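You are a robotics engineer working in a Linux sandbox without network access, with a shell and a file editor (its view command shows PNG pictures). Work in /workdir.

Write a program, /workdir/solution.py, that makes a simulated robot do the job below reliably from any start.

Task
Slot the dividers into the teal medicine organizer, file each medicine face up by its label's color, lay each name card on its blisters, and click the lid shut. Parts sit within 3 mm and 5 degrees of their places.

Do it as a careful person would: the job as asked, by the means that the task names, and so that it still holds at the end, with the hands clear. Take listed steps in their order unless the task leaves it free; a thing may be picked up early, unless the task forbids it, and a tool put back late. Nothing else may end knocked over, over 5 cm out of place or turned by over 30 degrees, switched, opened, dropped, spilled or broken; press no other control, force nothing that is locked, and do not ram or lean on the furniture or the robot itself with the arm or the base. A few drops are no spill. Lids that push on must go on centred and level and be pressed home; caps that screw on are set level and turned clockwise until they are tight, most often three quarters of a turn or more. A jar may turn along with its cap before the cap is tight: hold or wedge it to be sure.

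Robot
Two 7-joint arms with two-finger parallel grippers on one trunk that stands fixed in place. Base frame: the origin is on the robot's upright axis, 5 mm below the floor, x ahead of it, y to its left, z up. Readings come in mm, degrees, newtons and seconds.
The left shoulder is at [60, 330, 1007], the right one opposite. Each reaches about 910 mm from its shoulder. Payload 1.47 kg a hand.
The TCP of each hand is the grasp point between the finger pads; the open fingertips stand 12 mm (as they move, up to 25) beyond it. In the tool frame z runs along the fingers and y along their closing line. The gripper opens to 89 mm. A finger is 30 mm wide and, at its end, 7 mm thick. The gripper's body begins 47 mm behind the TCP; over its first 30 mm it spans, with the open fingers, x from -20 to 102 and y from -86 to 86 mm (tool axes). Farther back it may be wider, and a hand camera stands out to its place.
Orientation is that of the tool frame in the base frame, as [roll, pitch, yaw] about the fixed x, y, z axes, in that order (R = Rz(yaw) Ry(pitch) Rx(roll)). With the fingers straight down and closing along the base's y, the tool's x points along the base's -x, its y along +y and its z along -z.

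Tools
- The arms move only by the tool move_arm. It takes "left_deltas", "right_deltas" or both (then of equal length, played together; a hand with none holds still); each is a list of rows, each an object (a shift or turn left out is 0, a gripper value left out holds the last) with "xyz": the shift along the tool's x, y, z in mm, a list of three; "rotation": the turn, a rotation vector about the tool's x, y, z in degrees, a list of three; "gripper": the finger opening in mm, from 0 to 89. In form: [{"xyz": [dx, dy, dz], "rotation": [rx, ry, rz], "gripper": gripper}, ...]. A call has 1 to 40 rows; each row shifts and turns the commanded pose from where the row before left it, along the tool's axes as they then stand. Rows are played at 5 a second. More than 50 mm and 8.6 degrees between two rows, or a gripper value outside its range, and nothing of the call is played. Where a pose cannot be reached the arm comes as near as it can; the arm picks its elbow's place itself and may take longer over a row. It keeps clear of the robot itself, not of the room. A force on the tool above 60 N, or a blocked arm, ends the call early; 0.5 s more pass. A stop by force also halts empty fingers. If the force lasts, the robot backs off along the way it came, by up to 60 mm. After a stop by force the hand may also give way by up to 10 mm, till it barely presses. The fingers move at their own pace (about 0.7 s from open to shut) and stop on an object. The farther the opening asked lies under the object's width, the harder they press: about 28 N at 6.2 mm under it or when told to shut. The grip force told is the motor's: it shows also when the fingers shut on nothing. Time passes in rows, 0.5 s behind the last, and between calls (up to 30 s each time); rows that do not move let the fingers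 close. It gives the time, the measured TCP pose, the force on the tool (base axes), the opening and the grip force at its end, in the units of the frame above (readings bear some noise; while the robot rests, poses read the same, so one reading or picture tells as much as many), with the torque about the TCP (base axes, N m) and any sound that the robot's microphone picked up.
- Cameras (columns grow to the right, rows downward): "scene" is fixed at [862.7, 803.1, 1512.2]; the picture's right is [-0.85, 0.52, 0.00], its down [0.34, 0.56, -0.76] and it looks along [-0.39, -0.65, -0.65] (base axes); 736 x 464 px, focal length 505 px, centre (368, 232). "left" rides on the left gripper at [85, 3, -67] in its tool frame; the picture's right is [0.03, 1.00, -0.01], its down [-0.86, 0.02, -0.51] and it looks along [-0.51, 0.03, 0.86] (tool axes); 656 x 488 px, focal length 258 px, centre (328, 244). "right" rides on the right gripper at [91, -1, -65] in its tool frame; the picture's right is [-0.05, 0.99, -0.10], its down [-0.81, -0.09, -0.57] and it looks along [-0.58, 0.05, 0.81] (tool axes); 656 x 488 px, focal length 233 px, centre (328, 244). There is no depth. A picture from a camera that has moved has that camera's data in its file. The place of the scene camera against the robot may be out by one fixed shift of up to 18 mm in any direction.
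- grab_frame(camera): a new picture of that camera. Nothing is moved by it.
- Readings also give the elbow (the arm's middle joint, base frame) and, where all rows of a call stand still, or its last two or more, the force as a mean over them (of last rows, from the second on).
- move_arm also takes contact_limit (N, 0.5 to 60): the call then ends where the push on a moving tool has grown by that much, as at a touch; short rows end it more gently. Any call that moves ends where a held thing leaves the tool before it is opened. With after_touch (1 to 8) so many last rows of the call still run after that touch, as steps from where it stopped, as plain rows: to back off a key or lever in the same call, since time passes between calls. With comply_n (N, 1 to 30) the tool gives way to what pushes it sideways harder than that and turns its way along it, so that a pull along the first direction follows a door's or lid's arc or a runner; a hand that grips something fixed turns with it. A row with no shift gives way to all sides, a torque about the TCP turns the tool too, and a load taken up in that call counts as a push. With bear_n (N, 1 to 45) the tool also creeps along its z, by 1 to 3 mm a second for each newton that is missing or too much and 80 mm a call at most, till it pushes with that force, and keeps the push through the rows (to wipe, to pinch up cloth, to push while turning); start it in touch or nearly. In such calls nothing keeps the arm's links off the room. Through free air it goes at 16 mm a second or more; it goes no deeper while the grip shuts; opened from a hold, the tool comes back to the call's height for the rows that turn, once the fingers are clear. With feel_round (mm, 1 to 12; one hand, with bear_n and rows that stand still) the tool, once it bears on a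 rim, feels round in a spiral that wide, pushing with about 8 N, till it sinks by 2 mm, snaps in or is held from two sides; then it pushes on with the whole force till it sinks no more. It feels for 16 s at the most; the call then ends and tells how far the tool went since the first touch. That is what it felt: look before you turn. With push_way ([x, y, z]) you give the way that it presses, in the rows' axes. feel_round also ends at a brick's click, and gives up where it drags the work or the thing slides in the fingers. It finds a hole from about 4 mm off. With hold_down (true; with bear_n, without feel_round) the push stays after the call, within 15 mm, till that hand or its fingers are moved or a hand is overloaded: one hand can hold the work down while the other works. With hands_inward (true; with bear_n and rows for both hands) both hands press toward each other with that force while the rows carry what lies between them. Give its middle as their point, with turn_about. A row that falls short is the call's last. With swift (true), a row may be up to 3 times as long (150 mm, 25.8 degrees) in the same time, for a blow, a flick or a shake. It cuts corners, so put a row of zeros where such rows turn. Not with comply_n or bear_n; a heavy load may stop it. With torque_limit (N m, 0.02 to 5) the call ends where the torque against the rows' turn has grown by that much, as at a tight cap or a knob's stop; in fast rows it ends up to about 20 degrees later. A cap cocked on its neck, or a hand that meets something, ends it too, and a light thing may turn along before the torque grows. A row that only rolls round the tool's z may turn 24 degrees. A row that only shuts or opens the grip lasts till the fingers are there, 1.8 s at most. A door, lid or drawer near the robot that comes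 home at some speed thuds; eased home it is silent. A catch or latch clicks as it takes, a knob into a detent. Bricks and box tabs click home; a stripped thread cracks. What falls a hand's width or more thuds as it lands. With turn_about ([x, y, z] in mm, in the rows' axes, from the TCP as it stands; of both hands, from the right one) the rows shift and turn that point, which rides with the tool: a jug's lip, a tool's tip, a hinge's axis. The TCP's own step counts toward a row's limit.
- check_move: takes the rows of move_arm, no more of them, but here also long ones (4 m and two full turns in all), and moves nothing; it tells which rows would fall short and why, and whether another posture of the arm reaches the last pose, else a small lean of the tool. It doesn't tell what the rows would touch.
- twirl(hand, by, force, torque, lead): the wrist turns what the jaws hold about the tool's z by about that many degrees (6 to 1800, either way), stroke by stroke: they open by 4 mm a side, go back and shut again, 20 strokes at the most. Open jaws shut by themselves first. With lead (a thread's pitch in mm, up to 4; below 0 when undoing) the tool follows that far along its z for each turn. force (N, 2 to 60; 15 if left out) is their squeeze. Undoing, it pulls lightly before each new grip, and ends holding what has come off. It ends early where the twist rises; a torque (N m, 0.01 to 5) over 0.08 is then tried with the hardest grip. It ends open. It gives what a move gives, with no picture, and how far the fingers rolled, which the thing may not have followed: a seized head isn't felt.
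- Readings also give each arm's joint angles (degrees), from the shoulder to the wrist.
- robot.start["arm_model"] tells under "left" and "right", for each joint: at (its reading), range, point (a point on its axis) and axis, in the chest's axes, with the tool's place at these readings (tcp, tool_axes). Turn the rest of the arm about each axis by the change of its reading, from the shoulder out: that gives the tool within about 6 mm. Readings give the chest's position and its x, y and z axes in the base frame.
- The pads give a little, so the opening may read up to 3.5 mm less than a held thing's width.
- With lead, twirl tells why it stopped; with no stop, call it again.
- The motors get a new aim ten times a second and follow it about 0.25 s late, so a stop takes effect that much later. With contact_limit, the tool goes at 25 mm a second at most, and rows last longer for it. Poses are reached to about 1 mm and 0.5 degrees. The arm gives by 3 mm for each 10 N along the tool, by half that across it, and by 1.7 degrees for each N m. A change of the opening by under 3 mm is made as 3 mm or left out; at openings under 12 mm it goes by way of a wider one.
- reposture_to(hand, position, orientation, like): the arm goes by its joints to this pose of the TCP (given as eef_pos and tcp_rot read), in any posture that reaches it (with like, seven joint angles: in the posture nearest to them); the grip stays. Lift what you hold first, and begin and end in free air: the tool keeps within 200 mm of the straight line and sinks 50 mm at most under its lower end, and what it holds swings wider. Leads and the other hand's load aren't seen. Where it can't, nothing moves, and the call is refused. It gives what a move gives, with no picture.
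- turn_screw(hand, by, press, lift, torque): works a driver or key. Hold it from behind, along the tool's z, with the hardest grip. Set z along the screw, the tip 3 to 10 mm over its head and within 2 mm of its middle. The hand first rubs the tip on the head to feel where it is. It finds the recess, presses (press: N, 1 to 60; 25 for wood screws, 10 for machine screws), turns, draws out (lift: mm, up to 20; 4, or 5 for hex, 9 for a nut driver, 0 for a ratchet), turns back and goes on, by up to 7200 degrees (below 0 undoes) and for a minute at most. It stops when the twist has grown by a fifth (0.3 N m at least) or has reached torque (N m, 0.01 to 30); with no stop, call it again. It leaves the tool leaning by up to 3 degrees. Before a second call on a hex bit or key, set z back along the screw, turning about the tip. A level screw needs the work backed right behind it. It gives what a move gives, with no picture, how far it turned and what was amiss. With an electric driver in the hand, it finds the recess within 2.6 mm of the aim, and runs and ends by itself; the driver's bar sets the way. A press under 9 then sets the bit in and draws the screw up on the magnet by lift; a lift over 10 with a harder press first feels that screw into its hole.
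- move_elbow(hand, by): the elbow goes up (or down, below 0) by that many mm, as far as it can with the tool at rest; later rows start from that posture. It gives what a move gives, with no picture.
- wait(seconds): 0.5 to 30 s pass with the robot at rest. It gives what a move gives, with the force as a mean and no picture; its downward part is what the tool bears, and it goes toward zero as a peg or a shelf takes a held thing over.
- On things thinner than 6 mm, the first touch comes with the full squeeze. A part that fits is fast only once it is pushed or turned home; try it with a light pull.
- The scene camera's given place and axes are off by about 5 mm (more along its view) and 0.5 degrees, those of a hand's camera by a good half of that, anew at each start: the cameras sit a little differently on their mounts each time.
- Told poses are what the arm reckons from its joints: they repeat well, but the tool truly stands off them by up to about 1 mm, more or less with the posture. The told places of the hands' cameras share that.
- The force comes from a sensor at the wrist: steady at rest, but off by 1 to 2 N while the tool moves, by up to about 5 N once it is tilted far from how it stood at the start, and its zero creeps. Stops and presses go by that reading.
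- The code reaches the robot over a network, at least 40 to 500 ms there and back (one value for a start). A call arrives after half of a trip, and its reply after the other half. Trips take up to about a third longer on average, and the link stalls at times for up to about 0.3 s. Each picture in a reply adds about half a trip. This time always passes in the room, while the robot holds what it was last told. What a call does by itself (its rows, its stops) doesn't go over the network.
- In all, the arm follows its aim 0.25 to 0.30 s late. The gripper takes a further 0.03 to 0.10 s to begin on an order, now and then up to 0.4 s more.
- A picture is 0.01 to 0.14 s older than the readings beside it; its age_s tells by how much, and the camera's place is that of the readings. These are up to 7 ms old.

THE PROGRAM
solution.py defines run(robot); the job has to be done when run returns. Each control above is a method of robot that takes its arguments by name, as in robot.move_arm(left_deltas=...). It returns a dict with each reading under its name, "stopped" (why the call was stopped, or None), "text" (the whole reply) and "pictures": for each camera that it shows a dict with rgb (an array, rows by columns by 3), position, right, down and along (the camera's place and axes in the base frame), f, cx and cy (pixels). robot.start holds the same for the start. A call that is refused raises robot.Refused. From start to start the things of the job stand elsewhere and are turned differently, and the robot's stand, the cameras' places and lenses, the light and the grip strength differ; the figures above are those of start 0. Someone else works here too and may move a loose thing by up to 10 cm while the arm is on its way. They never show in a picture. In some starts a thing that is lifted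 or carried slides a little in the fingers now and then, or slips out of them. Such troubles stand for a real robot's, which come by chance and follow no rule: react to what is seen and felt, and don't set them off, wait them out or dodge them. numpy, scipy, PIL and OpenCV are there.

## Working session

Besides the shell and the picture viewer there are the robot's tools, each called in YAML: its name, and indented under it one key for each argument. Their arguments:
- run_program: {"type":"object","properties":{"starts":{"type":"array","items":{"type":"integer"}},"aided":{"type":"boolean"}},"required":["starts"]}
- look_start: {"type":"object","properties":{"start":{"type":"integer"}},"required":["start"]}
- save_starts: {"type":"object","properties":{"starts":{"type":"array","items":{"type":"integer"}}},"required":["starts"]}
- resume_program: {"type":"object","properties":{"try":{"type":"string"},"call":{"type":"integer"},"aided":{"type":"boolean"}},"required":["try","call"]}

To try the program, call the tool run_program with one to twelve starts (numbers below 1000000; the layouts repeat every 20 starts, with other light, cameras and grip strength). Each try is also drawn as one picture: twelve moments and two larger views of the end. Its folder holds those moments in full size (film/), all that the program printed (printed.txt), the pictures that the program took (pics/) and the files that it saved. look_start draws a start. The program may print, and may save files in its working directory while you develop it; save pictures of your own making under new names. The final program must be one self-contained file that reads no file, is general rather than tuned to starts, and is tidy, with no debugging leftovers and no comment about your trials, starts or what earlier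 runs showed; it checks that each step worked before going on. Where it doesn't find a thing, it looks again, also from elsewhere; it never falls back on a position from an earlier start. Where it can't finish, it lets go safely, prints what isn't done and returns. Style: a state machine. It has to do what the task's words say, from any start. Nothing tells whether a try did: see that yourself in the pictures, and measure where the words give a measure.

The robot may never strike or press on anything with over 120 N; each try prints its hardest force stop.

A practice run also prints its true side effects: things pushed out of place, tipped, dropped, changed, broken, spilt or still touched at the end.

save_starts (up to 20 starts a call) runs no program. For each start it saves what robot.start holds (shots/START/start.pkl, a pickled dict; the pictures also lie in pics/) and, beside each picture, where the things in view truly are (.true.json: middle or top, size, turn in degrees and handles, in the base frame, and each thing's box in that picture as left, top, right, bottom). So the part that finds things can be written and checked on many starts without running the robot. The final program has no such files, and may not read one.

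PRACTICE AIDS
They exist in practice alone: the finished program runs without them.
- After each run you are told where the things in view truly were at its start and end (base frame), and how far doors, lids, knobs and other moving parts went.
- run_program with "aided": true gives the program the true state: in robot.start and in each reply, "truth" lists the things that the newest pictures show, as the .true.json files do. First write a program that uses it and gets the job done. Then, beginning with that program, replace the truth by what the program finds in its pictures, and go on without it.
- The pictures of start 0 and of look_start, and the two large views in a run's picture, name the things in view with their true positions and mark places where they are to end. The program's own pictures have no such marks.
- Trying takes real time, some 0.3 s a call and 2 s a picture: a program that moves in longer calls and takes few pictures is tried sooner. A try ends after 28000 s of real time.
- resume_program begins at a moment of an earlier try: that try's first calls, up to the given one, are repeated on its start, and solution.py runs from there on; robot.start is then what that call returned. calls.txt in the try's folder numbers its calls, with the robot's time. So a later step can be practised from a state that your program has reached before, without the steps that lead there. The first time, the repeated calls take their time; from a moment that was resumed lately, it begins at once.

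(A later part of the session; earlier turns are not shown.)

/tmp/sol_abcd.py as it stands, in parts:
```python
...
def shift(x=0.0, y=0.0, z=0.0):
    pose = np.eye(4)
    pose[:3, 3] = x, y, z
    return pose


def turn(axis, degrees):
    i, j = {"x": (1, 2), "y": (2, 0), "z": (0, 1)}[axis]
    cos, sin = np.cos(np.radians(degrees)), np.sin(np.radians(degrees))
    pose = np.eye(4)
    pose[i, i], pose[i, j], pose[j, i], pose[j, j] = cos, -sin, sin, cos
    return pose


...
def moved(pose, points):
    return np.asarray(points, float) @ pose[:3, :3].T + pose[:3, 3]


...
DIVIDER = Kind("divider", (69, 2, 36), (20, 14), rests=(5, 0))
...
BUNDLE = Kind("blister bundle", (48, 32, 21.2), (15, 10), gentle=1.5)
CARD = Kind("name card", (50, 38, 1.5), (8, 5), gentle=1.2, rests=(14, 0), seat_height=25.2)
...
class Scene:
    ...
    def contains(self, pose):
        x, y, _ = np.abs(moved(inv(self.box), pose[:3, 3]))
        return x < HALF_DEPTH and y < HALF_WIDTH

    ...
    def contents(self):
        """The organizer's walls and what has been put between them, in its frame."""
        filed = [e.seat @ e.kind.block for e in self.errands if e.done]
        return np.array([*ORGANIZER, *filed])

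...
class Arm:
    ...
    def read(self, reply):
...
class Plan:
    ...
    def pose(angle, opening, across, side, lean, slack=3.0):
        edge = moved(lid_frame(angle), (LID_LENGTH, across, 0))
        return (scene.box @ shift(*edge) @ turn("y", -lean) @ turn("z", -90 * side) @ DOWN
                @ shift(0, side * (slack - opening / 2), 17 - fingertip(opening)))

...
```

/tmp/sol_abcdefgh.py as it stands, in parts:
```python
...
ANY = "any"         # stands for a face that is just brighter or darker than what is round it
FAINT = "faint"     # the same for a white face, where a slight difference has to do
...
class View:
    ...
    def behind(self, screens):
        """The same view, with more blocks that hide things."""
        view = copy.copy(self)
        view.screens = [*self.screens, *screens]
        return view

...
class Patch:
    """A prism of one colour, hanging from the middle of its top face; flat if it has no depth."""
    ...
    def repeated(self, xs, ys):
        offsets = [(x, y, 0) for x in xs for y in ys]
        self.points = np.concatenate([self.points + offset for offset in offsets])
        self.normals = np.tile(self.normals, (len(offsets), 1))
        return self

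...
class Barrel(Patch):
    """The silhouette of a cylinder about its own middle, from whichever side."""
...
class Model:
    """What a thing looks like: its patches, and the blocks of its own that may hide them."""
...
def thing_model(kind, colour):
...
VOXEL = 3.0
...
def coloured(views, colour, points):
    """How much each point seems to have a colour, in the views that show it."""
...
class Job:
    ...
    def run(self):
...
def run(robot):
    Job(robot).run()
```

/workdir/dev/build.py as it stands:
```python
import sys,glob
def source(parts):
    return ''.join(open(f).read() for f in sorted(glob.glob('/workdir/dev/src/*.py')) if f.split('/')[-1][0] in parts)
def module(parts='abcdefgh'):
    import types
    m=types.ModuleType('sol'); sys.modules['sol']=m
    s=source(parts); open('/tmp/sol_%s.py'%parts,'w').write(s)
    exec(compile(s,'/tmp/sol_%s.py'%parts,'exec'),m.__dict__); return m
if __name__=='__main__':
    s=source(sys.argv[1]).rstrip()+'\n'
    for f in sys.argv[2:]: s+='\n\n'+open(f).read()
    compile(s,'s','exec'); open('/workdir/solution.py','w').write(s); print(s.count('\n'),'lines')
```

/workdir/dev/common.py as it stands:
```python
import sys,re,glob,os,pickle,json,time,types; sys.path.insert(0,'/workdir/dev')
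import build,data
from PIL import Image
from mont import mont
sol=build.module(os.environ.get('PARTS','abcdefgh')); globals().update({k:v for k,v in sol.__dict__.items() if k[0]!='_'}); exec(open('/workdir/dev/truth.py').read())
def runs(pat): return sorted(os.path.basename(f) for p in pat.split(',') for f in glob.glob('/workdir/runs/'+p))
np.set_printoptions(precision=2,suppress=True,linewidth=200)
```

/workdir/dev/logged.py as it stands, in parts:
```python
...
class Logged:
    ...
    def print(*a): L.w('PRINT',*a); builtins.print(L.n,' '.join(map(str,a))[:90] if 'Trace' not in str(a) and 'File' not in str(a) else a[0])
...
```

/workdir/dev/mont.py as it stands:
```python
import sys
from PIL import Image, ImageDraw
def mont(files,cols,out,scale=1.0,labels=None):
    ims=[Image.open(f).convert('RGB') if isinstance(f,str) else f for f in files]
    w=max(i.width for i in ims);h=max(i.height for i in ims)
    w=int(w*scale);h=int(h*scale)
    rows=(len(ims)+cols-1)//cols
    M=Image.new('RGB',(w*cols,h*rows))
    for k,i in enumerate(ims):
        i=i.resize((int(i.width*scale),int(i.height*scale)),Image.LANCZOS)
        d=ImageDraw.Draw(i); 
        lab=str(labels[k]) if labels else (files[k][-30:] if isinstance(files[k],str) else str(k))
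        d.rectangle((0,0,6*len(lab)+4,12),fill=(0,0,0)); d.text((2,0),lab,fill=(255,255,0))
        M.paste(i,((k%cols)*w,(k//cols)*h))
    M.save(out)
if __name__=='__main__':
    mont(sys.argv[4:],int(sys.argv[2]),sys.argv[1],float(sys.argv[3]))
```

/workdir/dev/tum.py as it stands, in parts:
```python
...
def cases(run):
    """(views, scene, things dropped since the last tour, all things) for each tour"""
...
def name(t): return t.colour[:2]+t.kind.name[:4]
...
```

```bash
cd /workdir/dev && cat L; ./L 030_start606 222 236; echo ....; ./L 030_start606 258 284; echo ...; ./L 030_start606 305 322
```

```text
#!/bin/bash
python3 /workdir/dev/lg.py "$@" | sed 's/ el [0-9]* j.*tw [0-9]*//; s/ e\[.*//' | cut -c1-160
222 366.4 l n3 462.8 19.8 937.9 | -180 -0.1 -100.0 | F -0.3 0.2 0.4 | g 41.5 o 41.6 0.0
223 pic left
BOX 0.93 710 moved 0.2
FIT name card 0.68 3 off 21.2 0.0
-- approach pink name card cost 123 lean 0
224 373.8 l n14 297.8 538.7 1083.6 | -179.9 0.3 -20.8 | F -0.4 -0.4 -0.1 | g o 41.6 0.1
225 reposture_to {'hand': 'left', 'position': [300.1, 539.9, 1081.828867461546], 'orientation': [None
226 381.7 l n15 462.3 9.4 940.0 | 180 -0.1 -99.8 | F 0.0 0.0 0.0 | g 41.5 o 41.6 0.1
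227 pic left
228 383.0 l n3 501.4 -44.4 913.6 | 179.9 -0.1 -99.8 | F -0.2 -0.1 -0.3 | g 41.5 o 41.6 0.1
229 pic left
BOX 0.97 410 moved 0.1
FIT name card 0.68 2 off 21.2 0.3
-- grasp
230 385.8 l n12 501.6 -42.5 880.5 | -179.6 -0.1 -100.3 | F -0.3 0.4 0.8 | g o 41.6 0.2 cont=4 STOP row 10 (left hand): force; the commanded pose now lies on the
231 387.0 l n9 501.7 -42.6 880.5 | -179.6 -0.1 -100.3 | F -0.6 0.2 0.3 | g o 41.6 0.1 cont=4 STOP row 3 (left hand): force; the commanded pose now lies on the r
PRINT grasp: the hand met something on its way to the pink name card
-- let_go
232 390.2 l n13 501.8 -42.6 942.7 | -180 -0.1 -100.3 | F -0.1 0.3 0.1 | g o 41.6 0.0 cont=12
-- search
233 392.0 l n5 556.9 58.5 971.5 | -179.8 0.2 -128.5 | F -0.4 0.2 0.3 | g 89.0 o 88.3 0.0
234 pic left
BOX 0.96 438 moved 0.7
235 394.0 l n6 547.4 234.0 1002.6 | 179.9 0.1 -130.8 | F -0.1 0.0 0.0 | g 89.0 o 88.3 0.0
236 pic left
....
258 436.5 r n14 299.5 -540.9 1080.8 | -179.9 0.0 -11.4 | F 0.0 0.1 -0.3 | g o 88.8 0.1
259 441.2 l n16 443.6 -77.5 937.4 | 180 -0.2 79.2 | F -0.2 0.0 0.1 | g 41.5 o 41.6 0.0
260 pic left
261 442.5 l n3 501.0 -43.6 912.5 | 179.9 0.2 79.8 | F 0.1 -0.1 0.4 | g 41.5 o 41.6 0.1
262 pic left
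BOX 0.97 478 moved 0.7
FIT name card 0.50 2 off 21.2 0.1
-- grasp
263 445.1 l n11 502.4 -42.6 880.3 | 180 0.1 79.8 | F -0.5 0.3 1.0 | g o 41.6 0.2 cont=4 STOP row 9 (left hand): force; the commanded pose now lies on the row's 
264 448.4 l n9 502.1 -45.2 859.5 | 179.8 -0.4 79.8 | F 0.4 0.2 0.3 | g o 41.2 0.0 cont=4
265 450.4 l n9 502.4 -44.1 850.5 | 179.9 0.1 80.3 | F -0.3 0.2 0.8 | g o 41.6 0.2 cont=3 STOP row 8 (left hand): force; the commanded pose now lies on the row's
266 451.6 l n5 502.3 -44.5 850.5 | 179.9 0.1 80.3 | F 0.1 -0.1 1.0 | g o 41.6 0.0 cont=3 STOP row 3 (left hand): force; the commanded pose now lies on the row's
267 452.6 l n2 502.3 -44.4 850.6 | 179.9 0.1 80.3 | F -0.1 0.2 0.7 | g 41.0 o 41.6 0.1
268 453.9 l n4 502.4 -44.4 850.5 | 179.9 0.1 80.3 | F -0.3 0.3 0.8 | g o 41.6 0.3 cont=3 STOP row 4 (left hand): force; the commanded pose now lies on the row's
269 455.1 l n3 502.4 -44.5 851.0 | -179.7 0.1 80.3 | F -0.5 0.1 1.4 | g 41.5 37.5 o 37.5 0.1
270 456.5 l n3 502.5 -44.4 851.0 | -179.8 0.0 80.3 | F 0.7 0.0 1.2 | g 41.2 37.2 o 37.5 0.4
271 457.8 l n3 502.1 -44.5 851.0 | -179.8 0.0 80.3 | F 0.2 0.3 0.9 | g 41.0 37.0 o 37.3 0.6
272 459.2 l n3 502.2 -44.6 850.9 | -179.9 0.0 80.3 | F 0.7 0.1 1.1 | g 40.8 36.8 o 37.3 0.3
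273 460.4 l n3 501.8 -44.7 850.8 | -180 0.0 80.3 | F 0.2 0.1 1.2 | g 40.6 36.6 o 36.3 0.7
274 462.4 l n3 501.9 -44.9 850.7 | -180 0.0 80.3 | F -0.7 -0.1 2.3 | g 40.4 36.4 o 36.8 0.0
275 463.8 l n3 501.7 -44.6 850.8 | 180 0.0 80.4 | F 0.0 0.1 1.1 | g 40.2 36.2 o 35.6 0.2
276 465.4 l n3 501.8 -44.6 850.8 | 180 0.0 80.4 | F -0.2 0.2 2.0 | g 40.0 36.0 o 36.1 0.4
277 467.0 l n3 501.7 -44.6 850.8 | 180 0.0 80.4 | F -0.4 0.1 2.4 | g 39.8 35.8 o 36.1 0.0
278 468.4 l n3 501.5 -44.6 850.8 | 180 0.0 80.1 | F -0.7 0.0 2.3 | g 39.6 35.6 o 36.1 0.3
279 469.6 l n2 501.7 -44.5 850.3 | 180 0.0 80.1 | F -0.1 0.1 0.4 | g 41.5 o 42.1 0.1
PRINT grasp: the fingers missed the pink name card
-- let_go
280 472.8 l n13 502.0 -44.3 912.3 | 179.9 0.0 80.1 | F -0.4 0.1 0.1 | g o 42.1 0.0 cont=12
-- search
281 476.8 l n16 301.0 539.9 1083.6 | -179.9 -0.3 161.4 | F -0.2 0.2 0.0 | g o 42.1 0.1
282 reposture_to {'hand': 'left', 'position': [300.1, 539.9, 1082.1608881281595], 'orientation': None
283 486.5 l n38 529.2 11.3 971.2 | 179.7 0.2 -104.1 | F -0.3 0.2 0.4 | g 89.0 o 88.8 0.0
284 pic left
BOX 0.95 335 moved 1.9
...
305 520.7 r n7 393.3 -277.8 1001.2 | -179.9 -0.1 48.9 | F -0.1 0.0 -0.3 | g 89.0 o 88.8 0.0
306 pic right
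307 524.8 r n17 559.1 -43.5 971.5 | 179.9 0.1 159.9 | F -0.4 0.0 -0.3 | g 89.0 o 88.8 0.1
308 pic right
-- approach blue name card cost 20 lean 0
309 534.5 r n13 512.8 -363.2 941.7 | 179.9 -0.1 76.6 | F 0.2 0.1 -0.3 | g 56.0 o 55.7 0.1
310 pic right
311 535.8 r n3 573.1 -329.3 914.9 | -179.7 0.0 76.7 | F 0.1 0.0 -0.1 | g 56.0 o 55.7 0.0
312 pic right
FIT name card 0.93 2 off 442.9 3.0
-- grasp
313 538.8 r n11 573.1 -331.4 861.9 | 179.9 0.0 76.7 | F 0.1 0.1 -0.1 | g o 55.7 0.0 cont=4
314 540.0 r n3 572.6 -331.1 853.8 | 179.9 0.0 76.7 | F -0.1 0.0 -0.4 | g o 55.7 0.0 cont=3
315 541.4 r n3 572.6 -331.0 854.0 | 179.9 0.0 76.7 | F -0.3 0.0 -0.3 | g 41.5 37.5 o 38.0 0.1
316 542.6 r n3 572.6 -331.0 854.0 | 179.9 0.0 76.7 | F -0.3 0.1 -0.1 | g 41.2 37.2 o 37.5 2.7
317 544.0 r n4 572.3 -331.0 915.8 | 179.9 0.0 76.7 | F 0.0 -0.1 -0.6 | g o 37.5 2.5
-- carry
318 547.0 r n12 530.2 109.9 925.6 | -180 0.4 79.6 | F -0.1 0.1 0.1 | g o 37.5 2.5
319 pic right
BOX 0.93 156 moved 0.5
-- place
320 548.2 r n2 529.7 109.1 915.2 | 179.9 -0.2 79.6 | F 0.0 -0.1 -0.1 | g o 37.5 2.6
321 551.0 r n11 529.3 109.1 865.6 | -179.6 -0.2 79.1 | F -0.1 0.2 -0.3 | g o 37.5 2.6 cont=4
322 pic right
```

```bash
cd /workdir/dev && grep -n -E "^-- approach|PRINT|FIT|CHK" ../runs/030_start606/log.txt | sed -n 28,70p | cut -c1-110; ./L 030_start606 205 223 | grep -v "^--" | cut -c1-100
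```

```text
393:-- approach red carton cost 27 lean 0
400:      FIT carton 0.97 2 off 104.0 10.3
430:      CHK carton 0.81 2 off 0.4 0.0
431:-- approach pink name card cost 122 lean 0
439:      FIT name card None
444:      FIT name card 0.68 3 off 21.2 0.0
445:-- approach pink name card cost 123 lean 0
456:      FIT name card 0.68 2 off 21.2 0.3
462:PRINT grasp: the hand met something on its way to the pink name card
507:-- approach pink name card cost 125 lean 0
517:      FIT name card 0.50 2 off 21.2 0.1
542:PRINT grasp: the fingers missed the pink name card
591:-- approach blue name card cost 20 lean 0
598:      FIT name card 0.93 2 off 442.9 3.0
628:      CHK name card 0.97 2 off 0.4 0.6
629:-- approach pink name card cost 20 lean 0
636:      FIT name card None
640:      FIT name card 0.67 3 off 235.2 2.8
672:      CHK name card 0.91 2 off 0.2 0.6
673:-- approach green name card cost 20 lean 0
680:      FIT name card 0.96 2 off 235.7 2.8
710:      CHK name card 0.61 2 off 0.4 0.0
761:PRINT The organizer is filled and shut.
205 341.6 l n3 572.9 196.6 863.0 | 179.9 0.0 69.7 | F 0.0 0.3 0.3 | g 35.5 31.4 o 32.0 0.6
206 342.8 l n3 572.8 196.6 862.9 | 180 0.0 69.7 | F -0.1 0.2 0.3 | g 35.2 31.2 o 32.0 1.7
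207 344.2 l n4 572.4 196.0 925.0 | -179.8 0.0 69.7 | F 0.2 -0.1 -0.2 | g o 32.0 2.0
208 345.8 l n4 601.2 97.3 929.5 | 175.9 -0.2 80.1 | F -0.1 0.3 0.0 | g o 32.0 2.2
209 pic left
BOX 1.00 108 moved 0.5
210 347.0 l n2 601.1 96.7 917.8 | 176.0 0.3 80.1 | F -0.3 0.1 0.1 | g o 32.0 2.2
211 349.8 l n11 600.1 96.9 868.1 | 176.0 -0.2 80.1 | F -0.3 0.0 -0.1 | g o 32.0 2.0 cont=4
212 pic left
213 351.0 l n2 600.1 96.9 868.4 | 175.9 -0.2 80.1 | F -0.5 0.3 0.1 | g 35.0 o 34.7 0.0
214 352.6 l n5 600.5 97.0 931.0 | 175.9 -0.2 80.1 | F -0.1 0.4 0.3 | g o 34.7 0.1
215 pic left
216 353.9 l n3 543.4 60.9 955.7 | 175.9 -0.2 80.1 | F -0.4 0.1 0.0 | g o 34.7 0.0
217 pic left
BOX 0.91 318 moved 0.5
CHK carton 0.81 2 off 0.4 0.0
218 363.6 l n27 561.6 3.6 938.2 | 179.9 -0.1 -100.1 | F -0.1 0.2 0.2 | g 41.5 o 41.6 0.1
219 pic left
220 364.9 l n3 503.8 -33.1 913.5 | -180 -0.1 -100.0 | F -0.2 0.3 0.4 | g 41.5 o 41.6 0.1
221 pic left
BOX 0.95 454 moved 1.1
FIT name card None
222 366.4 l n3 462.8 19.8 937.9 | -180 -0.1 -100.0 | F -0.3 0.2 0.4 | g 41.5 o 41.6 0.0
223 pic left
BOX 0.93 710 moved 0.2
FIT name card 0.68 3 off 21.2 0.0
```

```bash
cd /workdir/dev && cat vd.py | head -80; sed -n 629,642p ../runs/030_start606/log.txt | cut -c1-60; python3 data.py 3 0.6 030_start606 16 18 20 22 330 332
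```

```text
from common import *
from data import load
from mont import mont
class FakeEye:
    def __init__(s,st,name):
        s.arm=Arm(types.SimpleNamespace(start=st),name); s.told_mount=inv(s.arm.pose)@camera_pose(st['pictures'][name]); s.mount=s.told_mount.copy(); s.gains=np.ones(3)
def view_of(eye,r):
    eye.arm.opening=r['opening']; return View(eye,r.pic)
def draw(view,model,pose,S=2,im=None,col=(255,0,0),reach=None):
    if im is None: im=cv2.resize(view.rgb.astype(np.uint8),None,fx=S,fy=S,interpolation=cv2.INTER_CUBIC)
    def dot(p,c): cv2.circle(im,tuple(np.round(((p+.5)*S-.5)*16).astype(int).tolist()),14,c,-1,cv2.LINE_AA,4)
    for patch,o in (model.outlines(view,pose) if model else []):
        for p in view.project(moved(pose,o[0])): dot(p,col)
    if reach:
        e=find_edges(view,model,pose,reach)
        for p,w in zip(e.pixels,e.weights):
            if w>.3: dot(p,(0,255,0))
    return im
def crop(im,view,point,w,h,S):
    u,v=((view.project(point)+.5)*S).astype(int); return Image.fromarray(im).crop((u-w//2,v-h//2,u+w//2,v+h//2))
KINDS={k.name:k for k in (DIVIDER,CARTON,TUB,POT,BUNDLE,CARD)}
LABELS={c:(ROWS[r],COLUMNS[k]) for c,(r,k) in TRUE_CELLS.items()}
def scene_of(r,B):
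    return Scene(box=B,lid=r['lid'],labels=LABELS,errands=[Errand(KINDS[k],c,seat,0,done) for k,c,seat,done in r['errands']])
def held_screen(r):
    return [r['tool']@inv(r['hold'])@swollen(KINDS[r['errands'][r['errand']][0]].block,2)] if r['holding'] else []
def eyes_of(run,st):
    MO=pickle.load(open('/workdir/tmp/mounts2.pkl','rb')); E={}
    for name in('left','right'): e=E[name]=FakeEye(st,name); e.mount,e.gains,_=MO[run,name]
    return E
def target(r):
    k,c=r['errands'][r['errand']][:2]; k=KINDS[k]; T=[t for t in true_things(r['truth']) if t.kind is k and t.colour==c]
    ref=r['thing'] if r['state']=='approach' else r['tool'] if r['holding'] else r['box']@r['errands'][r['errand']][2]
    return min(T,key=lambda t:apart(t.pose,ref)) if T else None
def own_eyes(run,st,recs):
    E={}
    for name in('left','right'):
        e=E[name]=Eye(types.SimpleNamespace(start=st),Arm(types.SimpleNamespace(start=st),name))
        V=[view_of(e,r) for r in recs if r['state']=='survey' and r['cam']==name][:3]
        e.find_mount(V); e.balance(V[0],find_organizer(V[0]).pose)
    return E
def topdown(view,pose,half=60,S=3):
    g=np.arange(-half,half,1/S); P=np.stack(np.broadcast_arrays(-g[:,None],-g[None,:],0),-1)
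    return Image.fromarray(np.clip(sample(view.rgb,view.project(moved(pose,P)))*view.eye.gains,0,255).astype(np.uint8))
KINDS['divider holder']=HOLDER
def views_at(run,ns):
    """views and the scene of the pictures numbered ns"""
    st,recs=load(run); R={r['n']:r for r in recs}; V=[]
    for n in ns:
        r=R[n]; e=FakeEye(st,r['cam']); e.mount,e.gains=r['eyes'][r['cam']]; V.append(view_of(e,r))
    sc=Scene(box=r['box'],lid=r['lid'],labels=LABELS,errands=list_errands(LABELS),things=[Thing(KINDS[k],c,p) for k,c,p in r['things']])
    for e,q in zip(sc.errands,r['errands']): e.done=q[3]
    return V,sc,r
def raw_views(run,names,opening):
    """views of a run without a log"""
    from data import Rec
    d='/workdir/runs/%s/pics/'%run; E={}; st=pickle.load(open('/workdir/shots/%s/start.pkl'%run.split('start')[1],'rb'))
    for name in('left','right'):
        e=E[name]=Eye(types.SimpleNamespace(start=st),Arm(types.SimpleNamespace(start=st),name))
        V=[View(e,Rec(file=f).pic) for f in sorted(glob.glob(d+'*_%s.png'%name))[1:7]]
        e.find_mount(V); box=find_organizer(V[0]).pose; e.balance(V[0],box); sc=Scene(box=box,labels=LABELS,errands=list_errands(LABELS)); sc.box=fit_organizer(V[:1],sc).pose
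        e.arm.opening=opening
    return [View(E[f[f.rindex('_')+1:-4]],Rec(file=f).pic) for n in names for f in glob.glob(d+'%03d_*.png'%n)],sc
def all_views(run):
    """every picture of a run as (rec, view, scene)"""
    st,recs=load(run); E=None if recs and 'eyes' in recs[0] else own_eyes(run,st,recs)
    def get(r):
        if E: e=E[r['cam']]
        else: e=FakeEye(st,r['cam']); e.mount,e.gains=recs[-1]['eyes'][r['cam']]
        return view_of(e,r)
    return recs,get
def scene_at(r,views):
    sc=Scene(box=r['box'],lid=r['lid'],labels=LABELS,errands=list_errands(LABELS),things=[Thing(KINDS[k],c,p) for k,c,p in r.get('things',[])])
    B=true_box(r['truth'] or []); sc.box=sc.box if B is None else B
    for e,q in zip(sc.errands,r['errands']): e.done=q[3]
    return sc
def groups(recs,states):
    return [g for k,g in ((k,list(g)) for k,g in itertools.groupby(recs,lambda r:r['state'])) if k in states]
-- approach pink name card cost 20 lean 0
328 559.1 r n9  531.6 -287.3 941.0 | 179.8 0.1 76.3 | F 0.1 
      err [-0.1  0.7 -0.3] [-0.2 -0.1 -0.4]
329 pic right
330 560.4 r n3  590.9 -254.6 915.3 | 179.8 0.0 75.6 | F -0.1
      err [1.1 0.3 0.4] [-0.2 -0.   0.3]
331 pic right
      FIT name card None
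332 561.8 r n3  627.6 -312.5 940.4 | -179.6 0.1 75.8 | F -0.
      err [-1.1 -0.   0.3] [ 0.4 -0.1  0.1]
333 pic right
      FIT name card 0.67 3 off 235.2 2.8
334 563.2 r n3  590.0 -255.2 915.6 | 179.8 -0.4 76.1 | F 0.0
      err [ 0.3 -0.4  0.1] [-0.2  0.4 -0.2]
```

View /workdir/tmp/m.png

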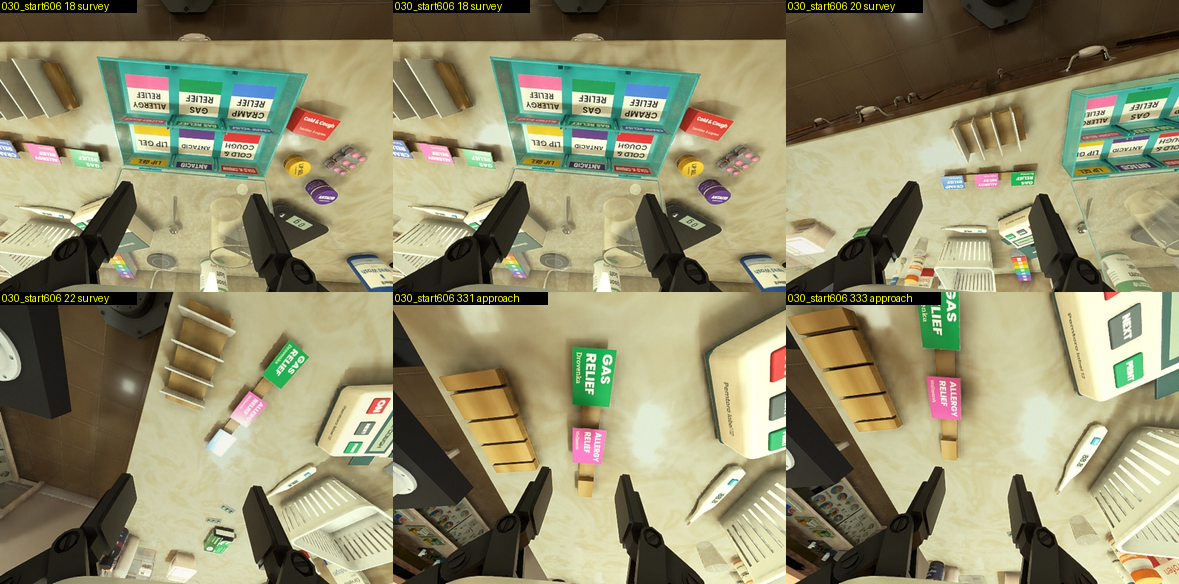

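```bash
cd /workdir/dev; f() { ./L $1 $2 $3 | grep -v "^-- [cgp]\|pic " | sed 's/ | -\?1[78][0-9.]* [-0-9.]* / /; s/STOP.*/STOP/' | cut -c1-100; }; f 030_start604 141 172; echo; f 030_start604 218 238; grep -E "FIT|CHK|PRINT" ../runs/030_start604/log.txt | tail -14 | head -7
```

```text
142 254.6 l n3 442.4 236.3 918.7 -145.0 | F -0.2 -0.2 -0.1 | g 50.0 o 49.8 0.0
FIT blister bundle 0.91 2 off 248.0 37.2
144 257.9 l n11 441.4 236.4 865.5 -144.5 | F -0.1 -0.2 -0.2 | g o 49.8 0.0 cont=4
145 259.1 l n2 441.4 235.4 858.0 -144.0 | F -0.1 -0.3 -0.1 | g o 49.8 0.1 cont=3
146 260.6 l n3 441.9 235.9 858.0 -144.0 | F 0.0 -0.1 -0.3 | g 35.5 31.4 o 31.9 0.6
147 261.9 l n3 441.9 235.7 858.1 -144.0 | F -0.2 0.0 -0.2 | g 35.2 31.2 o 31.9 2.4
148 263.4 l n4 441.6 235.8 920.4 -144.0 | F -0.2 -0.3 -0.3 | g o 31.9 2.7
149 266.0 l n9 380.7 -4.3 924.9 -91.3 | F -0.1 -0.2 -0.2 | g o 31.9 2.7
BOX 0.93 191 moved 0.8
151 267.4 l n2 380.5 -3.5 911.4 -91.7 | F -0.1 -0.3 -0.4 | g o 31.9 2.1
152 270.4 l n11 380.4 -3.0 861.8 -91.7 | F 0.0 -0.3 0.9 | g o 31.9 2.5 cont=4
154 271.8 l n2 380.4 -3.0 861.7 -91.7 | F -0.1 -0.2 -0.1 | g 35.0 o 35.0 0.0
155 273.6 l n5 380.2 -2.3 923.7 -91.7 | F -0.1 -0.2 -0.4 | g o 35.0 0.2
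157 275.1 l n3 431.6 41.0 948.9 -91.4 | F -0.1 -0.4 -0.1 | g o 35.0 0.0
BOX 0.92 515 moved 0.9
CHK blister bundle 0.88 2 off 2.2 0.2
PRINT check: the pink blister bundle is off its place
-- approach pink blister bundle cost 20 lean 0
159 280.1 l n14 300.8 540.1 1088.7 -12.6 | F -0.2 -0.2 -0.2 | g o 35.0 0.2
160 283.8 r n15 330.5 44.1 948.0 -91.2 | F 0.1 0.0 -0.5 | g 39.0 o 38.8 0.1
162 285.4 r n3 379.3 -2.5 924.1 -91.6 | F -0.1 0.5 -0.4 | g 39.0 o 38.8 0.0
BOX 0.94 531 moved 1.4
FIT blister bundle 0.83 2 off 2.7 0.7
164 289.0 r n12 381.3 -2.5 868.1 -91.6 | F -0.3 0.3 -0.4 | g o 38.8 0.0 cont=4
165 290.1 r n2 380.8 -2.0 861.1 -92.1 | F 0.1 0.3 -0.2 | g o 38.8 0.1 cont=3
166 291.5 r n3 380.5 -1.6 861.7 -92.4 | F 0.1 -0.1 0.4 | g 35.5 31.4 o 31.9 1.4
167 292.8 r n3 380.4 -1.6 861.6 -92.4 | F -0.1 0.2 -0.5 | g 35.2 31.2 o 31.9 0.7
168 294.1 r n3 380.4 -1.6 861.7 -92.4 | F -0.2 0.2 -0.3 | g 35.0 31.1 o 31.9 1.4
169 295.4 r n3 380.4 -1.6 861.6 -92.4 | F -0.2 0.2 -0.5 | g 34.9 30.9 o 31.9 2.1
170 296.9 r n4 380.7 -1.7 923.5 -92.4 | F -0.4 0.2 -0.5 | g o 31.9 2.5
171 298.1 r n2 381.6 -3.8 923.2 -91.4 | F -0.2 0.2 -0.3 | g o 31.9 2.3
BOX 0.87 172 moved 0.8

BOX 0.96 598 moved 0.3
CHK blister bundle 0.86 2 off 0.8 0.5
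-- approach red carton cost 41 lean 20
219 375.3 l n26 517.6 248.3 949.0 85.9 | F -0.1 0.0 -0.3 | g 50.0 o 49.8 0.0
221 376.9 l n3 569.1 243.9 923.0 85.3 | F 0.2 -0.1 -0.5 | g 50.0 o 49.8 0.0
FIT carton 0.72 2 off 126.2 2.9
223 380.1 l n11 567.1 226.1 873.2 85.8 | F 0.1 -0.4 -0.5 | g o 49.8 0.0 cont=4
224 381.5 l n3 567.4 224.2 865.5 85.3 | F 0.0 -0.1 -0.5 | g o 49.8 0.1 cont=3
225 383.0 l n3 567.4 224.3 865.7 85.3 | F 0.1 -0.1 -0.5 | g 35.5 31.4 o 31.9 0.6
226 384.3 l n3 567.4 224.3 865.7 85.3 | F 0.1 0.0 -0.6 | g 35.2 31.2 o 31.9 2.1
227 385.8 l n4 569.1 245.2 923.7 85.3 | F -0.1 -0.1 -0.9 | g o 31.9 2.3
228 388.2 l n8 455.6 159.6 933.4 87.0 | F 0.1 0.1 -0.6 | g o 31.9 2.4
BOX 0.97 139 moved 1.4
230 389.6 l n2 457.1 161.0 920.6 87.5 | F 0.1 -0.1 -0.6 | g o 31.9 2.8
231 392.5 l n11 457.1 161.3 872.1 86.8 | F 0.0 -0.2 -0.5 | g o 31.9 2.1 cont=4
233 393.9 l n2 457.3 161.4 872.5 86.8 | F 0.1 -0.2 -0.4 | g 35.0 o 35.0 0.1
234 395.7 l n5 457.4 161.6 934.6 86.8 | F 0.3 -0.1 -0.6 | g o 35.0 0.2
236 397.3 l n3 405.2 118.6 959.5 87.0 | F 0.0 -0.2 -0.5 | g o 35.0 0.0
BOX 0.91 326 moved 0.7
CHK carton 0.79 2 off 2.3 0.5
PRINT check: the red carton is off its place
PRINT choose: no red carton is seen where a hand can take it
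-- search
238 408.2 l n32 421.0 101.0 976.8 -132.8 | F 0.1 -0.1 -0.1 | g 89.0 o 88.5 0.1
      CHK tub 0.62 2 off 1.4 0.0
      FIT blister bundle 0.89 2 off 274.1 10.1
      CHK blister bundle 0.86 2 off 0.8 0.5
      FIT carton 0.72 2 off 126.2 2.9
      CHK carton 0.79 2 off 2.3 0.5
PRINT check: the red carton is off its place
PRINT choose: no red carton is seen where a hand can take it
```

```bash
cd /workdir/dev && cat > F <<'EOF'
#!/bin/bash
/workdir/dev/L $1 $2 $3 | grep -v "^-- [cgp]\|pic " | sed 's/STOP.*/STOP/; s/^\([0-9]*\) [0-9.]* /\1 /' | cut -c1-100
EOF
chmod +x F; for s in 601 607 609 610 611; do echo == $s; grep -E "^-- (approach|drag|hand_over|search)|PRINT|FIT|CHK" ../runs/030_start$s/log.txt | grep -B3 -A6 PRINT | grep -v "^--$" | head -n -4 | sed 's/  */ /g' | cut -c1-70 | paste -sd'|' ; done; grep BOX ../runs/030_start611/log.txt | awk '$5>2.5' | paste -sd'|'
```

```text
== 601
 CHK divider 1.00 2 off 0.2 0.3|-- approach yellow pot cost 6 lean 0| FIT pot 0.59 2 off 398.7 0.0|PRINT grasp: the fingers missed the yellow pot|-- search |-- approach yellow pot cost 6 lean 0| FIT pot 0.40 2 off 452.7 0.0| CHK pot 0.61 2 off 0.7 0.0|-- approach green blister bundle cost 6 lean 0| FIT blister bundle 0.91 2 off 275.4 2.1
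== 607
 CHK pot 0.70 2 off 1.6 0.0|-- approach blue blister bundle cost 7 lean 0| FIT blister bundle 0.91 2 off 165.6 33.8|PRINT grasp: the fingers missed the blue blister bundle|-- search |-- approach blue blister bundle cost 6 lean 0| FIT blister bundle 0.95 2 off 174.1 33.6|PRINT grasp: the blue blister bundle slipped out of the fingers|-- search |-- approach blue blister bundle cost 6 lean 0| FIT blister bundle 0.97 2 off 171.9 29.6| CHK blister bundle 0.83 2 off 0.5 0.8|-- approach purple tub cost 8 lean 0| FIT tub 0.60 2 off 365.4 0.0
== 609
-- approach white divider cost 6 lean 0| FIT divider 0.96 2 off 216.9 5.8|PRINT carry: the white divider slipped out of the fingers|-- search |-- approach white divider cost 50 lean 0| FIT divider 0.84 117 off 18.2 90.0|-- approach white divider cost 52 lean 0| FIT divider 0.82 115 off 18.2 95.6|-- approach white divider cost 47 lean 7|-- approach white divider cost 50 lean 0| FIT divider 0.83 116 off 18.1 90.0|-- hand_over |PRINT place: the white divider does not go down to its seat|-- search |-- approach white divider cost 6 lean 0| FIT divider 0.87 2 off 19.2 20.1| CHK divider 0.94 2 off 0.3 0.1|-- approach white divider cost 6 lean 0| FIT divider 0.96 2 off 233.9 6.4
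== 610
-- approach yellow pot cost 13 lean 15| FIT pot 0.49 2 off 252.9 0.0| CHK pot 0.68 2 off 2.9 0.0|PRINT check: the yellow pot is off its place|-- approach yellow pot cost 21 lean 0| FIT pot 0.73 2 off 2.8 0.0| CHK pot 0.62 2 off 0.5 0.0|-- approach red carton cost 31 lean 0| FIT carton 0.57 2 off 332.4 21.0| CHK carton 0.74 2 off 0.7 0.6
== 611
-- approach white divider cost 6 lean 0| FIT divider 0.96 2 off 249.7 1.1|PRINT carry: the white divider slipped out of the fingers|-- search |-- approach white divider cost 45 lean 0| FIT divider 0.75 96 off 17.0 90.0|-- hand_over |PRINT hand_over: the white divider slipped out of the fingers|-- search |-- approach white divider cost 72 lean 0| FIT divider 0.91 130 off 74.3 90.0|-- hand_over | CHK divider 0.98 2 off 0.4 0.0|-- approach white divider cost 7 lean 0| CHK divider 1.00 2 off 0.1 0.2|-- approach white divider cost 6 lean 0| FIT divider 0.76 2 off 310.4 0.8|PRINT carry: the white divider slipped out of the fingers|-- search |-- approach white divider cost 53 lean 0| FIT divider 0.91 145 off 59.7 90.0|-- hand_over | CHK divider 0.97 2 off 0.6 0.1|-- approach white divider cost 8 lean 0
      BOX 0.99 329 moved 7.6|      BOX 0.95 660 moved 2.8|      BOX 0.97 614 moved 3.0|      BOX 0.99 450 moved 3.3|      BOX 0.75 197 moved 8.7|      BOX 0.74 196 moved 5.0
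```

```bash
cd /workdir/dev && cat tum.py common.py t_fallen.py && python3 tum.py 2>&1 | tail -30
```

```text
import os; os.environ['OMP_NUM_THREADS']='1'
from vd import *
from multiprocessing import Pool
cv2.setNumThreads(1)
def cases(run):
    """(views, scene, things dropped since the last tour, all things) for each tour"""
    recs,get=all_views(run); first={}; seen=set()
    for r in recs:
        for t in true_things(r['truth'] or []): first.setdefault((t.kind,t.colour),t)
    for g in groups(recs,('search','swing_lid'))[:3]:
        g=g[:12]; U=[]
        for t in sum((true_things(r['truth'] or []) for r in g[::-1]),[]):
            if all(apart(t.pose,u.pose)>4 if t.kind is DIVIDER else (t.kind,t.colour)!=(u.kind,u.colour) for u in U): U.append(t)
        sc=Scene(box=g[-1]['box'],lid=122,labels=LABELS,errands=list_errands(LABELS),things=[t for t in U if t.kind is HOLDER])
        for e in sc.errands[:4]: e.done=True
        new=[t for t in U if t.kind not in(DIVIDER,HOLDER) and (t.kind,t.colour) not in seen and apart(t.pose,first[t.kind,t.colour].pose)>6]; seen|={(t.kind,t.colour) for t in new}
        yield [get(r) for r in g],sc,new,U
def name(t): return t.colour[:2]+t.kind.name[:4]
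if __name__=='__main__':
    ims=[];lab=[]
    for run in runs('029_*'):
        o=[]
        for V,sc,new,U in cases(run):
            for t in new:
                o.append('%s %s t%d'%(name(t),' '.join('%d'%x for x in moved(inv(sc.box),t.pose[:3,3]).round()),t.tilt))
                if t.tilt>3 or sc.contains(t.pose) or t.kind is CARD:
                    for v in nearest(V,t.pose,1): ims.append(crop(draw(v,None,None,1),v,t.pose[:3,3],150,150,1)); lab.append('%s %s t%d'%(run[9:],name(t),t.tilt))
        print(run[9:],' | '.join(o))
    mont(ims,10,'/workdir/tmp/m.png',1,lab)
import sys,re,glob,os,pickle,json,time,types; sys.path.insert(0,'/workdir/dev')
import build,data
from PIL import Image
from mont import mont
sol=build.module(os.environ.get('PARTS','abcdefgh')); globals().update({k:v for k,v in sol.__dict__.items() if k[0]!='_'}); exec(open('/workdir/dev/truth.py').read())
def runs(pat): return sorted(os.path.basename(f) for p in pat.split(',') for f in glob.glob('/workdir/runs/'+p))
np.set_printoptions(precision=2,suppress=True,linewidth=200)
import os; os.environ['PARTS']='abcdefg'; os.environ['OMP_NUM_THREADS']='1'
import sys; sys.path.insert(0,'/workdir/dev')
from vd import *
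from multiprocessing import Pool
def tours(run):
    st,recs=data.load(run); G=[list(g) for k,g in itertools.groupby(recs,lambda r:r['state']=='search') if k]; n=6 if run<'010' else 12
    return st,[g[:n] for g in G if len(g)>=n and g[0]['truth']]
def case(run,i):
    st,G=tours(run); R=G[i]; E=eyes_of(run,st); B=R[-1]['box']; sc=scene_of(R[-1],B); U=[]
    for t in sum((true_things(r['truth']) for r in R),[]):
        if all(apart(t.pose,u.pose)>4 for u in U): U.append(t)
    V=[view_of(E[r['cam']],r).behind([*B@sc.contents(),*(u.pose@swollen(DIVIDER.block,1) for u in U if u.kind is DIVIDER and u.tilt<10)]) for r in R]
    return V,sc,U
def one(a):
    V,sc,U=case(*a); F=[u for u in U if u.kind is DIVIDER and u.tilt>=10]; t0=time.time()
    p='/workdir/tmp/g_%s_%d.pkl'%a
    if 'keep' in sys.argv: G=pickle.load(open(p,'rb'))
    else: G=fallen_guesses(V,DIVIDER,'blank',sc); pickle.dump(G,open(p,'wb'))
    t1=time.time(); m=body_model(DIVIDER,'blank'); res=[]
    for k,g in enumerate(G):
        N=nearest(V,g,5); f=refine(N,m,g,rise=30,lean=30,reaches=(8,6,4,2.5)); fr,size=broadside(DIVIDER)
        b=coloured(N,'blank',moved(f.pose@fr,section(size,3))).mean() if N else 0; res.append((b*b*f.share,k,f,b))
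    res.sort(key=lambda r:-r[0]); K=[]
    for r in res:
        if all(apart(r[2].pose,q[2].pose)>15 for q in K): K.append(r)
    s='%s %d %.0fs n=%d '%(a[0][9:],a[1],t1-t0,len(F)); ims=[]
    for v,k,f,b in K[:len(F)+1]:
        u=min(F,key=lambda u:apart(u.pose,f.pose),default=None); s+='| #%d %.2f sh%.2f b%.2f '%(k,v,f.share,b)+('d%.0f t%.0f/%d '%(apart(u.pose,f.pose),tilt(f.pose),u.tilt) if u else '')
        w=nearest(V,f.pose,3)[-1]; ims.append((crop(draw(w,m,f.pose,reach=2.5),w,f.pose[:3,3],210,210,2),'%s %.2f'%(a[0][9:],v)))
    return s,ims
CASES=[('009_start114',1),('009_start118',1),('011_start201',0),('011_start201',1),('011_start202',1),('011_start202',2),('011_start204',0),('011_start206',0),('011_start206',1),('011_start209',0),('011_start213',0)]
if __name__=='__main__':
    cv2.setNumThreads(1); R=Pool(2).map(one,CASES,1); print('\n'.join(r[0] for r in R)); I=sum((r[1] for r in R),[])
    mont([i[0] for i in I],7,'/workdir/tmp/m.png',1,[i[1] for i in I])
521 putub -568 735 -801 t90 | grblis -50 73 15 t0 | recart 52 197 12 t0 | blblis -21 80 20 t90 | piblis -10 228 10 t0 | blname -46 7 5 t180 | grname 2 -56 42 t1 | piname 38 -188 1 t0
523 yepot 8 209 12 t0 | blblis -100 277 16 t90 | recart 49 70 31 t90 | putub 38 3 20 t0 | blname 7 -153 -1 t0 | piname -43 -54 21 t46
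525 yepot -15 81 21 t90 | grblis -82 172 31 t0 | recart -23 279 12 t0 | putub 43 203 16 t180 | piblis 84 323 16 t90 | blname 40 -211 1 t0 | grname 98 -175 16 t0 | piname 22 -142 1 t0
527 blblis -7 192 16 t90 | grblis -48 320 10 t180 | piblis -46 -71 14 t0 | recart 46 169 11 t0 | putub 28 88 22 t90 | yepot 47 56 15 t0 | blname 50 -171 1 t0 | grname -68 42 42 t5
528 yepot 42 -15 16 t0 | blblis 6 275 10 t0 | piblis -43 73 20 t90 | recart -15 164 12 t0 | putub 28 12 23 t90 | grblis 44 82 14 t180 | blname -30 7 5 t180 | grname 37 -73 5 t180
531 putub 28 84 20 t0 | grblis 15 355 16 t90 | piblis 31 -8 14 t180 | recart 52 67 44 t18 | yepot 53 61 16 t0 | blblis 10 207 16 t90 | blname 29 -145 0 t180 | piname -34 -83 4 t0
534 yepot 25 -12 16 t0 | grblis 32 323 10 t0 | piblis 1 180 10 t180
537 putub -66 144 16 t0 | yepot 43 -7 16 t0 | blblis -23 68 20 t90 | recart 0 90 54 t1 | grblis -1 239 11 t0 | piblis -44 -15 15 t0 | blname -12 -7 21 t63 | grname -43 12 19 t30 | piname -30 -81 4 t0
```

View /workdir/tmp/m.png

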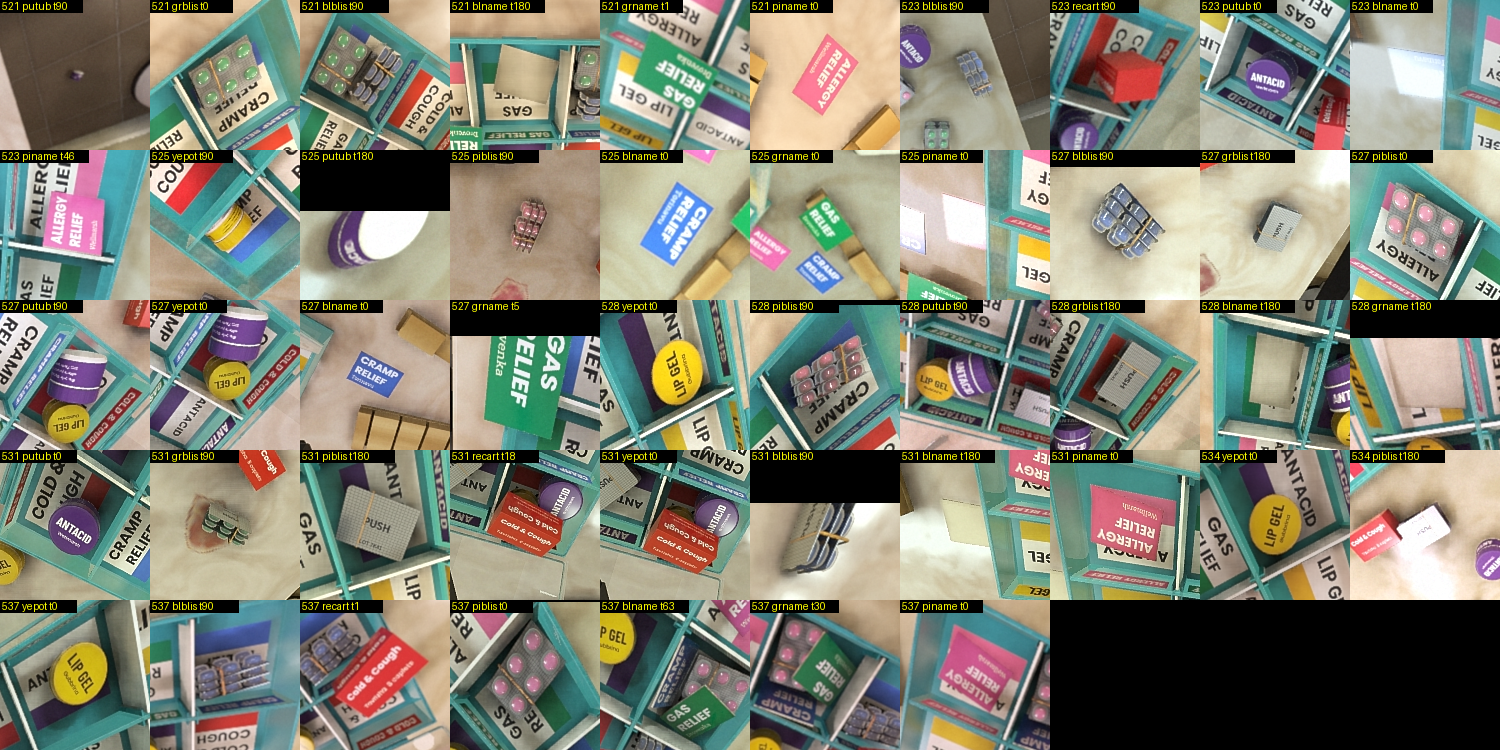

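```bash
cd /workdir/dev && cat ed.py && cat > /tmp/e1.py <<'EOF'
import sys; sys.path.insert(0,'/workdir/dev')
import re
def sub(f,a,b):
    p='/workdir/dev/src/'+[x for x in __import__('os').listdir('/workdir/dev/src') if x.startswith(f)][0]; s=open(p).read(); assert s.count(a)==1,(s.count(a),a); open(p,'w').write(s.replace(a,b))
sub('e_','''    """The silhouette of a cylinder about its own middle, from whichever side."""

    def outline(self, eye):
        rims = np.concatenate([self.points + (0, 0, end * self.size[2] / 2) for end in (-1, 1)])
''','''    """A round prism that may be seen from whichever side."""

    def outline(self, eye):
        rims = moved(self.frame, [*self.points, *self.points - (0, 0, self.size[2])])
''')
EOF
python3 /tmp/e1.py
cat > p2.py <<'EOF'
from tum import *
from scipy.ndimage import gaussian_filter, maximum_filter
FACES=[turn("x", a) for a in (0, 180, 90, 270)] + [turn("y", a) for a in (90, 270)]
@functools.cache
def body_model(kind, colour):
    faces = [(frame @ shift(z=size[2] / 2), size) for frame in FACES for size in [np.abs(kind.size @ frame[:3, :3])]]
    (top, size), (bottom, _) = faces[:2]
    if kind is BUNDLE:
        return Model([*thing_model(kind, colour).patches, Patch(ANY, bottom, size[:2])]+
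            [Patch(colour, shift(z=0.5) @ frame @ shift(z=-5), (11, 5)).repeated((-16, 0, 16), (-7, 0, 7)) for frame, _ in faces[2:4]])
    if kind.round:
        size = size - 1.8
        return Model([Barrel(colour, top, size, True), Patch(ANY, top, size[:2], True), Patch(ANY, bottom, size[:2], True)])
    if kind is CARD:
        return Model([Patch(colour, top, size), Patch(FAINT, bottom, size)])
    return Model([Patch(FAINT if kind is DIVIDER else colour, frame, size) for frame, size in faces if min(size[:2]) > 5])
def spots(views, colour, scene, count):
    grid = moved(scene.box, np.mgrid[-170:200:VOXEL, -450:480:VOXEL, 4:50:8].transpose(1, 2, 3, 0))
    cloud = np.float32([coloured(views, colour, slab.reshape(-1, 3)) for slab in grid]).reshape(grid.shape[:3])
    rating = gaussian_filter(cloud, (3, 3, 0)) - gaussian_filter(cloud, (8, 8, 0))
    peaks = rating == maximum_filter(rating, 13)
    return grid[peaks][np.argsort(-rating[peaks])[:count]]
def one(run):
    out=[]
    for V,sc,new,U in cases(run):
        V=[v.behind(sc.box@sc.contents()) for v in V]; bl=None
        for t in new:
            if t.tilt>10 and t.pose[2,3]>500:
                t0=time.time(); S=spots(V,t.colour,sc,20); bl=spots(V,'blank',sc,20) if bl is None else bl
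                r=lambda S:next((('%d d%.0f'%(i,norm((p-t.pose[:3,3])[:2]))) for i,p in enumerate(S) if norm((p-t.pose[:3,3])[:2])<20),'-')
                out.append('%s %s t%d %s: col %s | blank %s  %.0fs'%(run[9:],name(t),t.tilt,'in' if sc.contains(t.pose) else 'out',r(S),r(bl),time.time()-t0))
    return out
if __name__=='__main__': print('\n'.join(sum(Pool(2).map(one,runs('029_*'),1),[])))
EOF
time python3 p2.py
```

```text
def sub(p,*pairs):
    s=open(p).read()
    for a,b in zip(pairs[::2],pairs[1::2]):
        assert a in s,(p,a)
        s=s.replace(a,b)
    open(p,'w').write(s)
def between(p,a,b,new):
    s=open(p).read(); i=s.index(a); j=s.index(b,i+1) if b else len(s)
    open(p,'w').write(s[:i]+new+s[j:])
521 blblis t90 in: col - | blank -  2s
521 blname t180 in: col - | blank 0 d1  2s
523 blblis t90 out: col 4 d14 | blank -  2s
523 recart t90 in: col 0 d6 | blank -  2s
523 piname t46 in: col 0 d9 | blank -  2s
525 yepot t90 in: col 0 d5 | blank -  2s
525 putub t180 out: col 1 d8 | blank 7 d1  2s
525 piblis t90 out: col 7 d11 | blank -  1s
527 blblis t90 out: col 4 d14 | blank -  2s
527 grblis t180 out: col - | blank -  1s
527 putub t90 in: col 0 d3 | blank -  2s
528 piblis t90 in: col 3 d6 | blank -  2s
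528 putub t90 in: col 0 d7 | blank -  2s
528 grblis t180 in: col - | blank -  1s
528 blname t180 in: col - | blank 1 d5  2s
528 grname t180 in: col - | blank 0 d2  1s
531 grblis t90 out: col 14 d2 | blank -  2s
531 piblis t180 in: col - | blank 13 d13  1s
531 recart t18 in: col 0 d11 | blank -  2s
531 blblis t90 out: col 9 d9 | blank -  1s
531 blname t180 out: col - | blank 4 d1  2s
534 piblis t180 out: col - | blank 18 d12  2s
537 blblis t90 in: col - | blank -  2s
537 blname t63 in: col 1 d18 | blank -  2s
537 grname t30 in: col 0 d9 | blank -  1s
real	0m25.941s
user	0m45.133s
sys	0m0.516s
```

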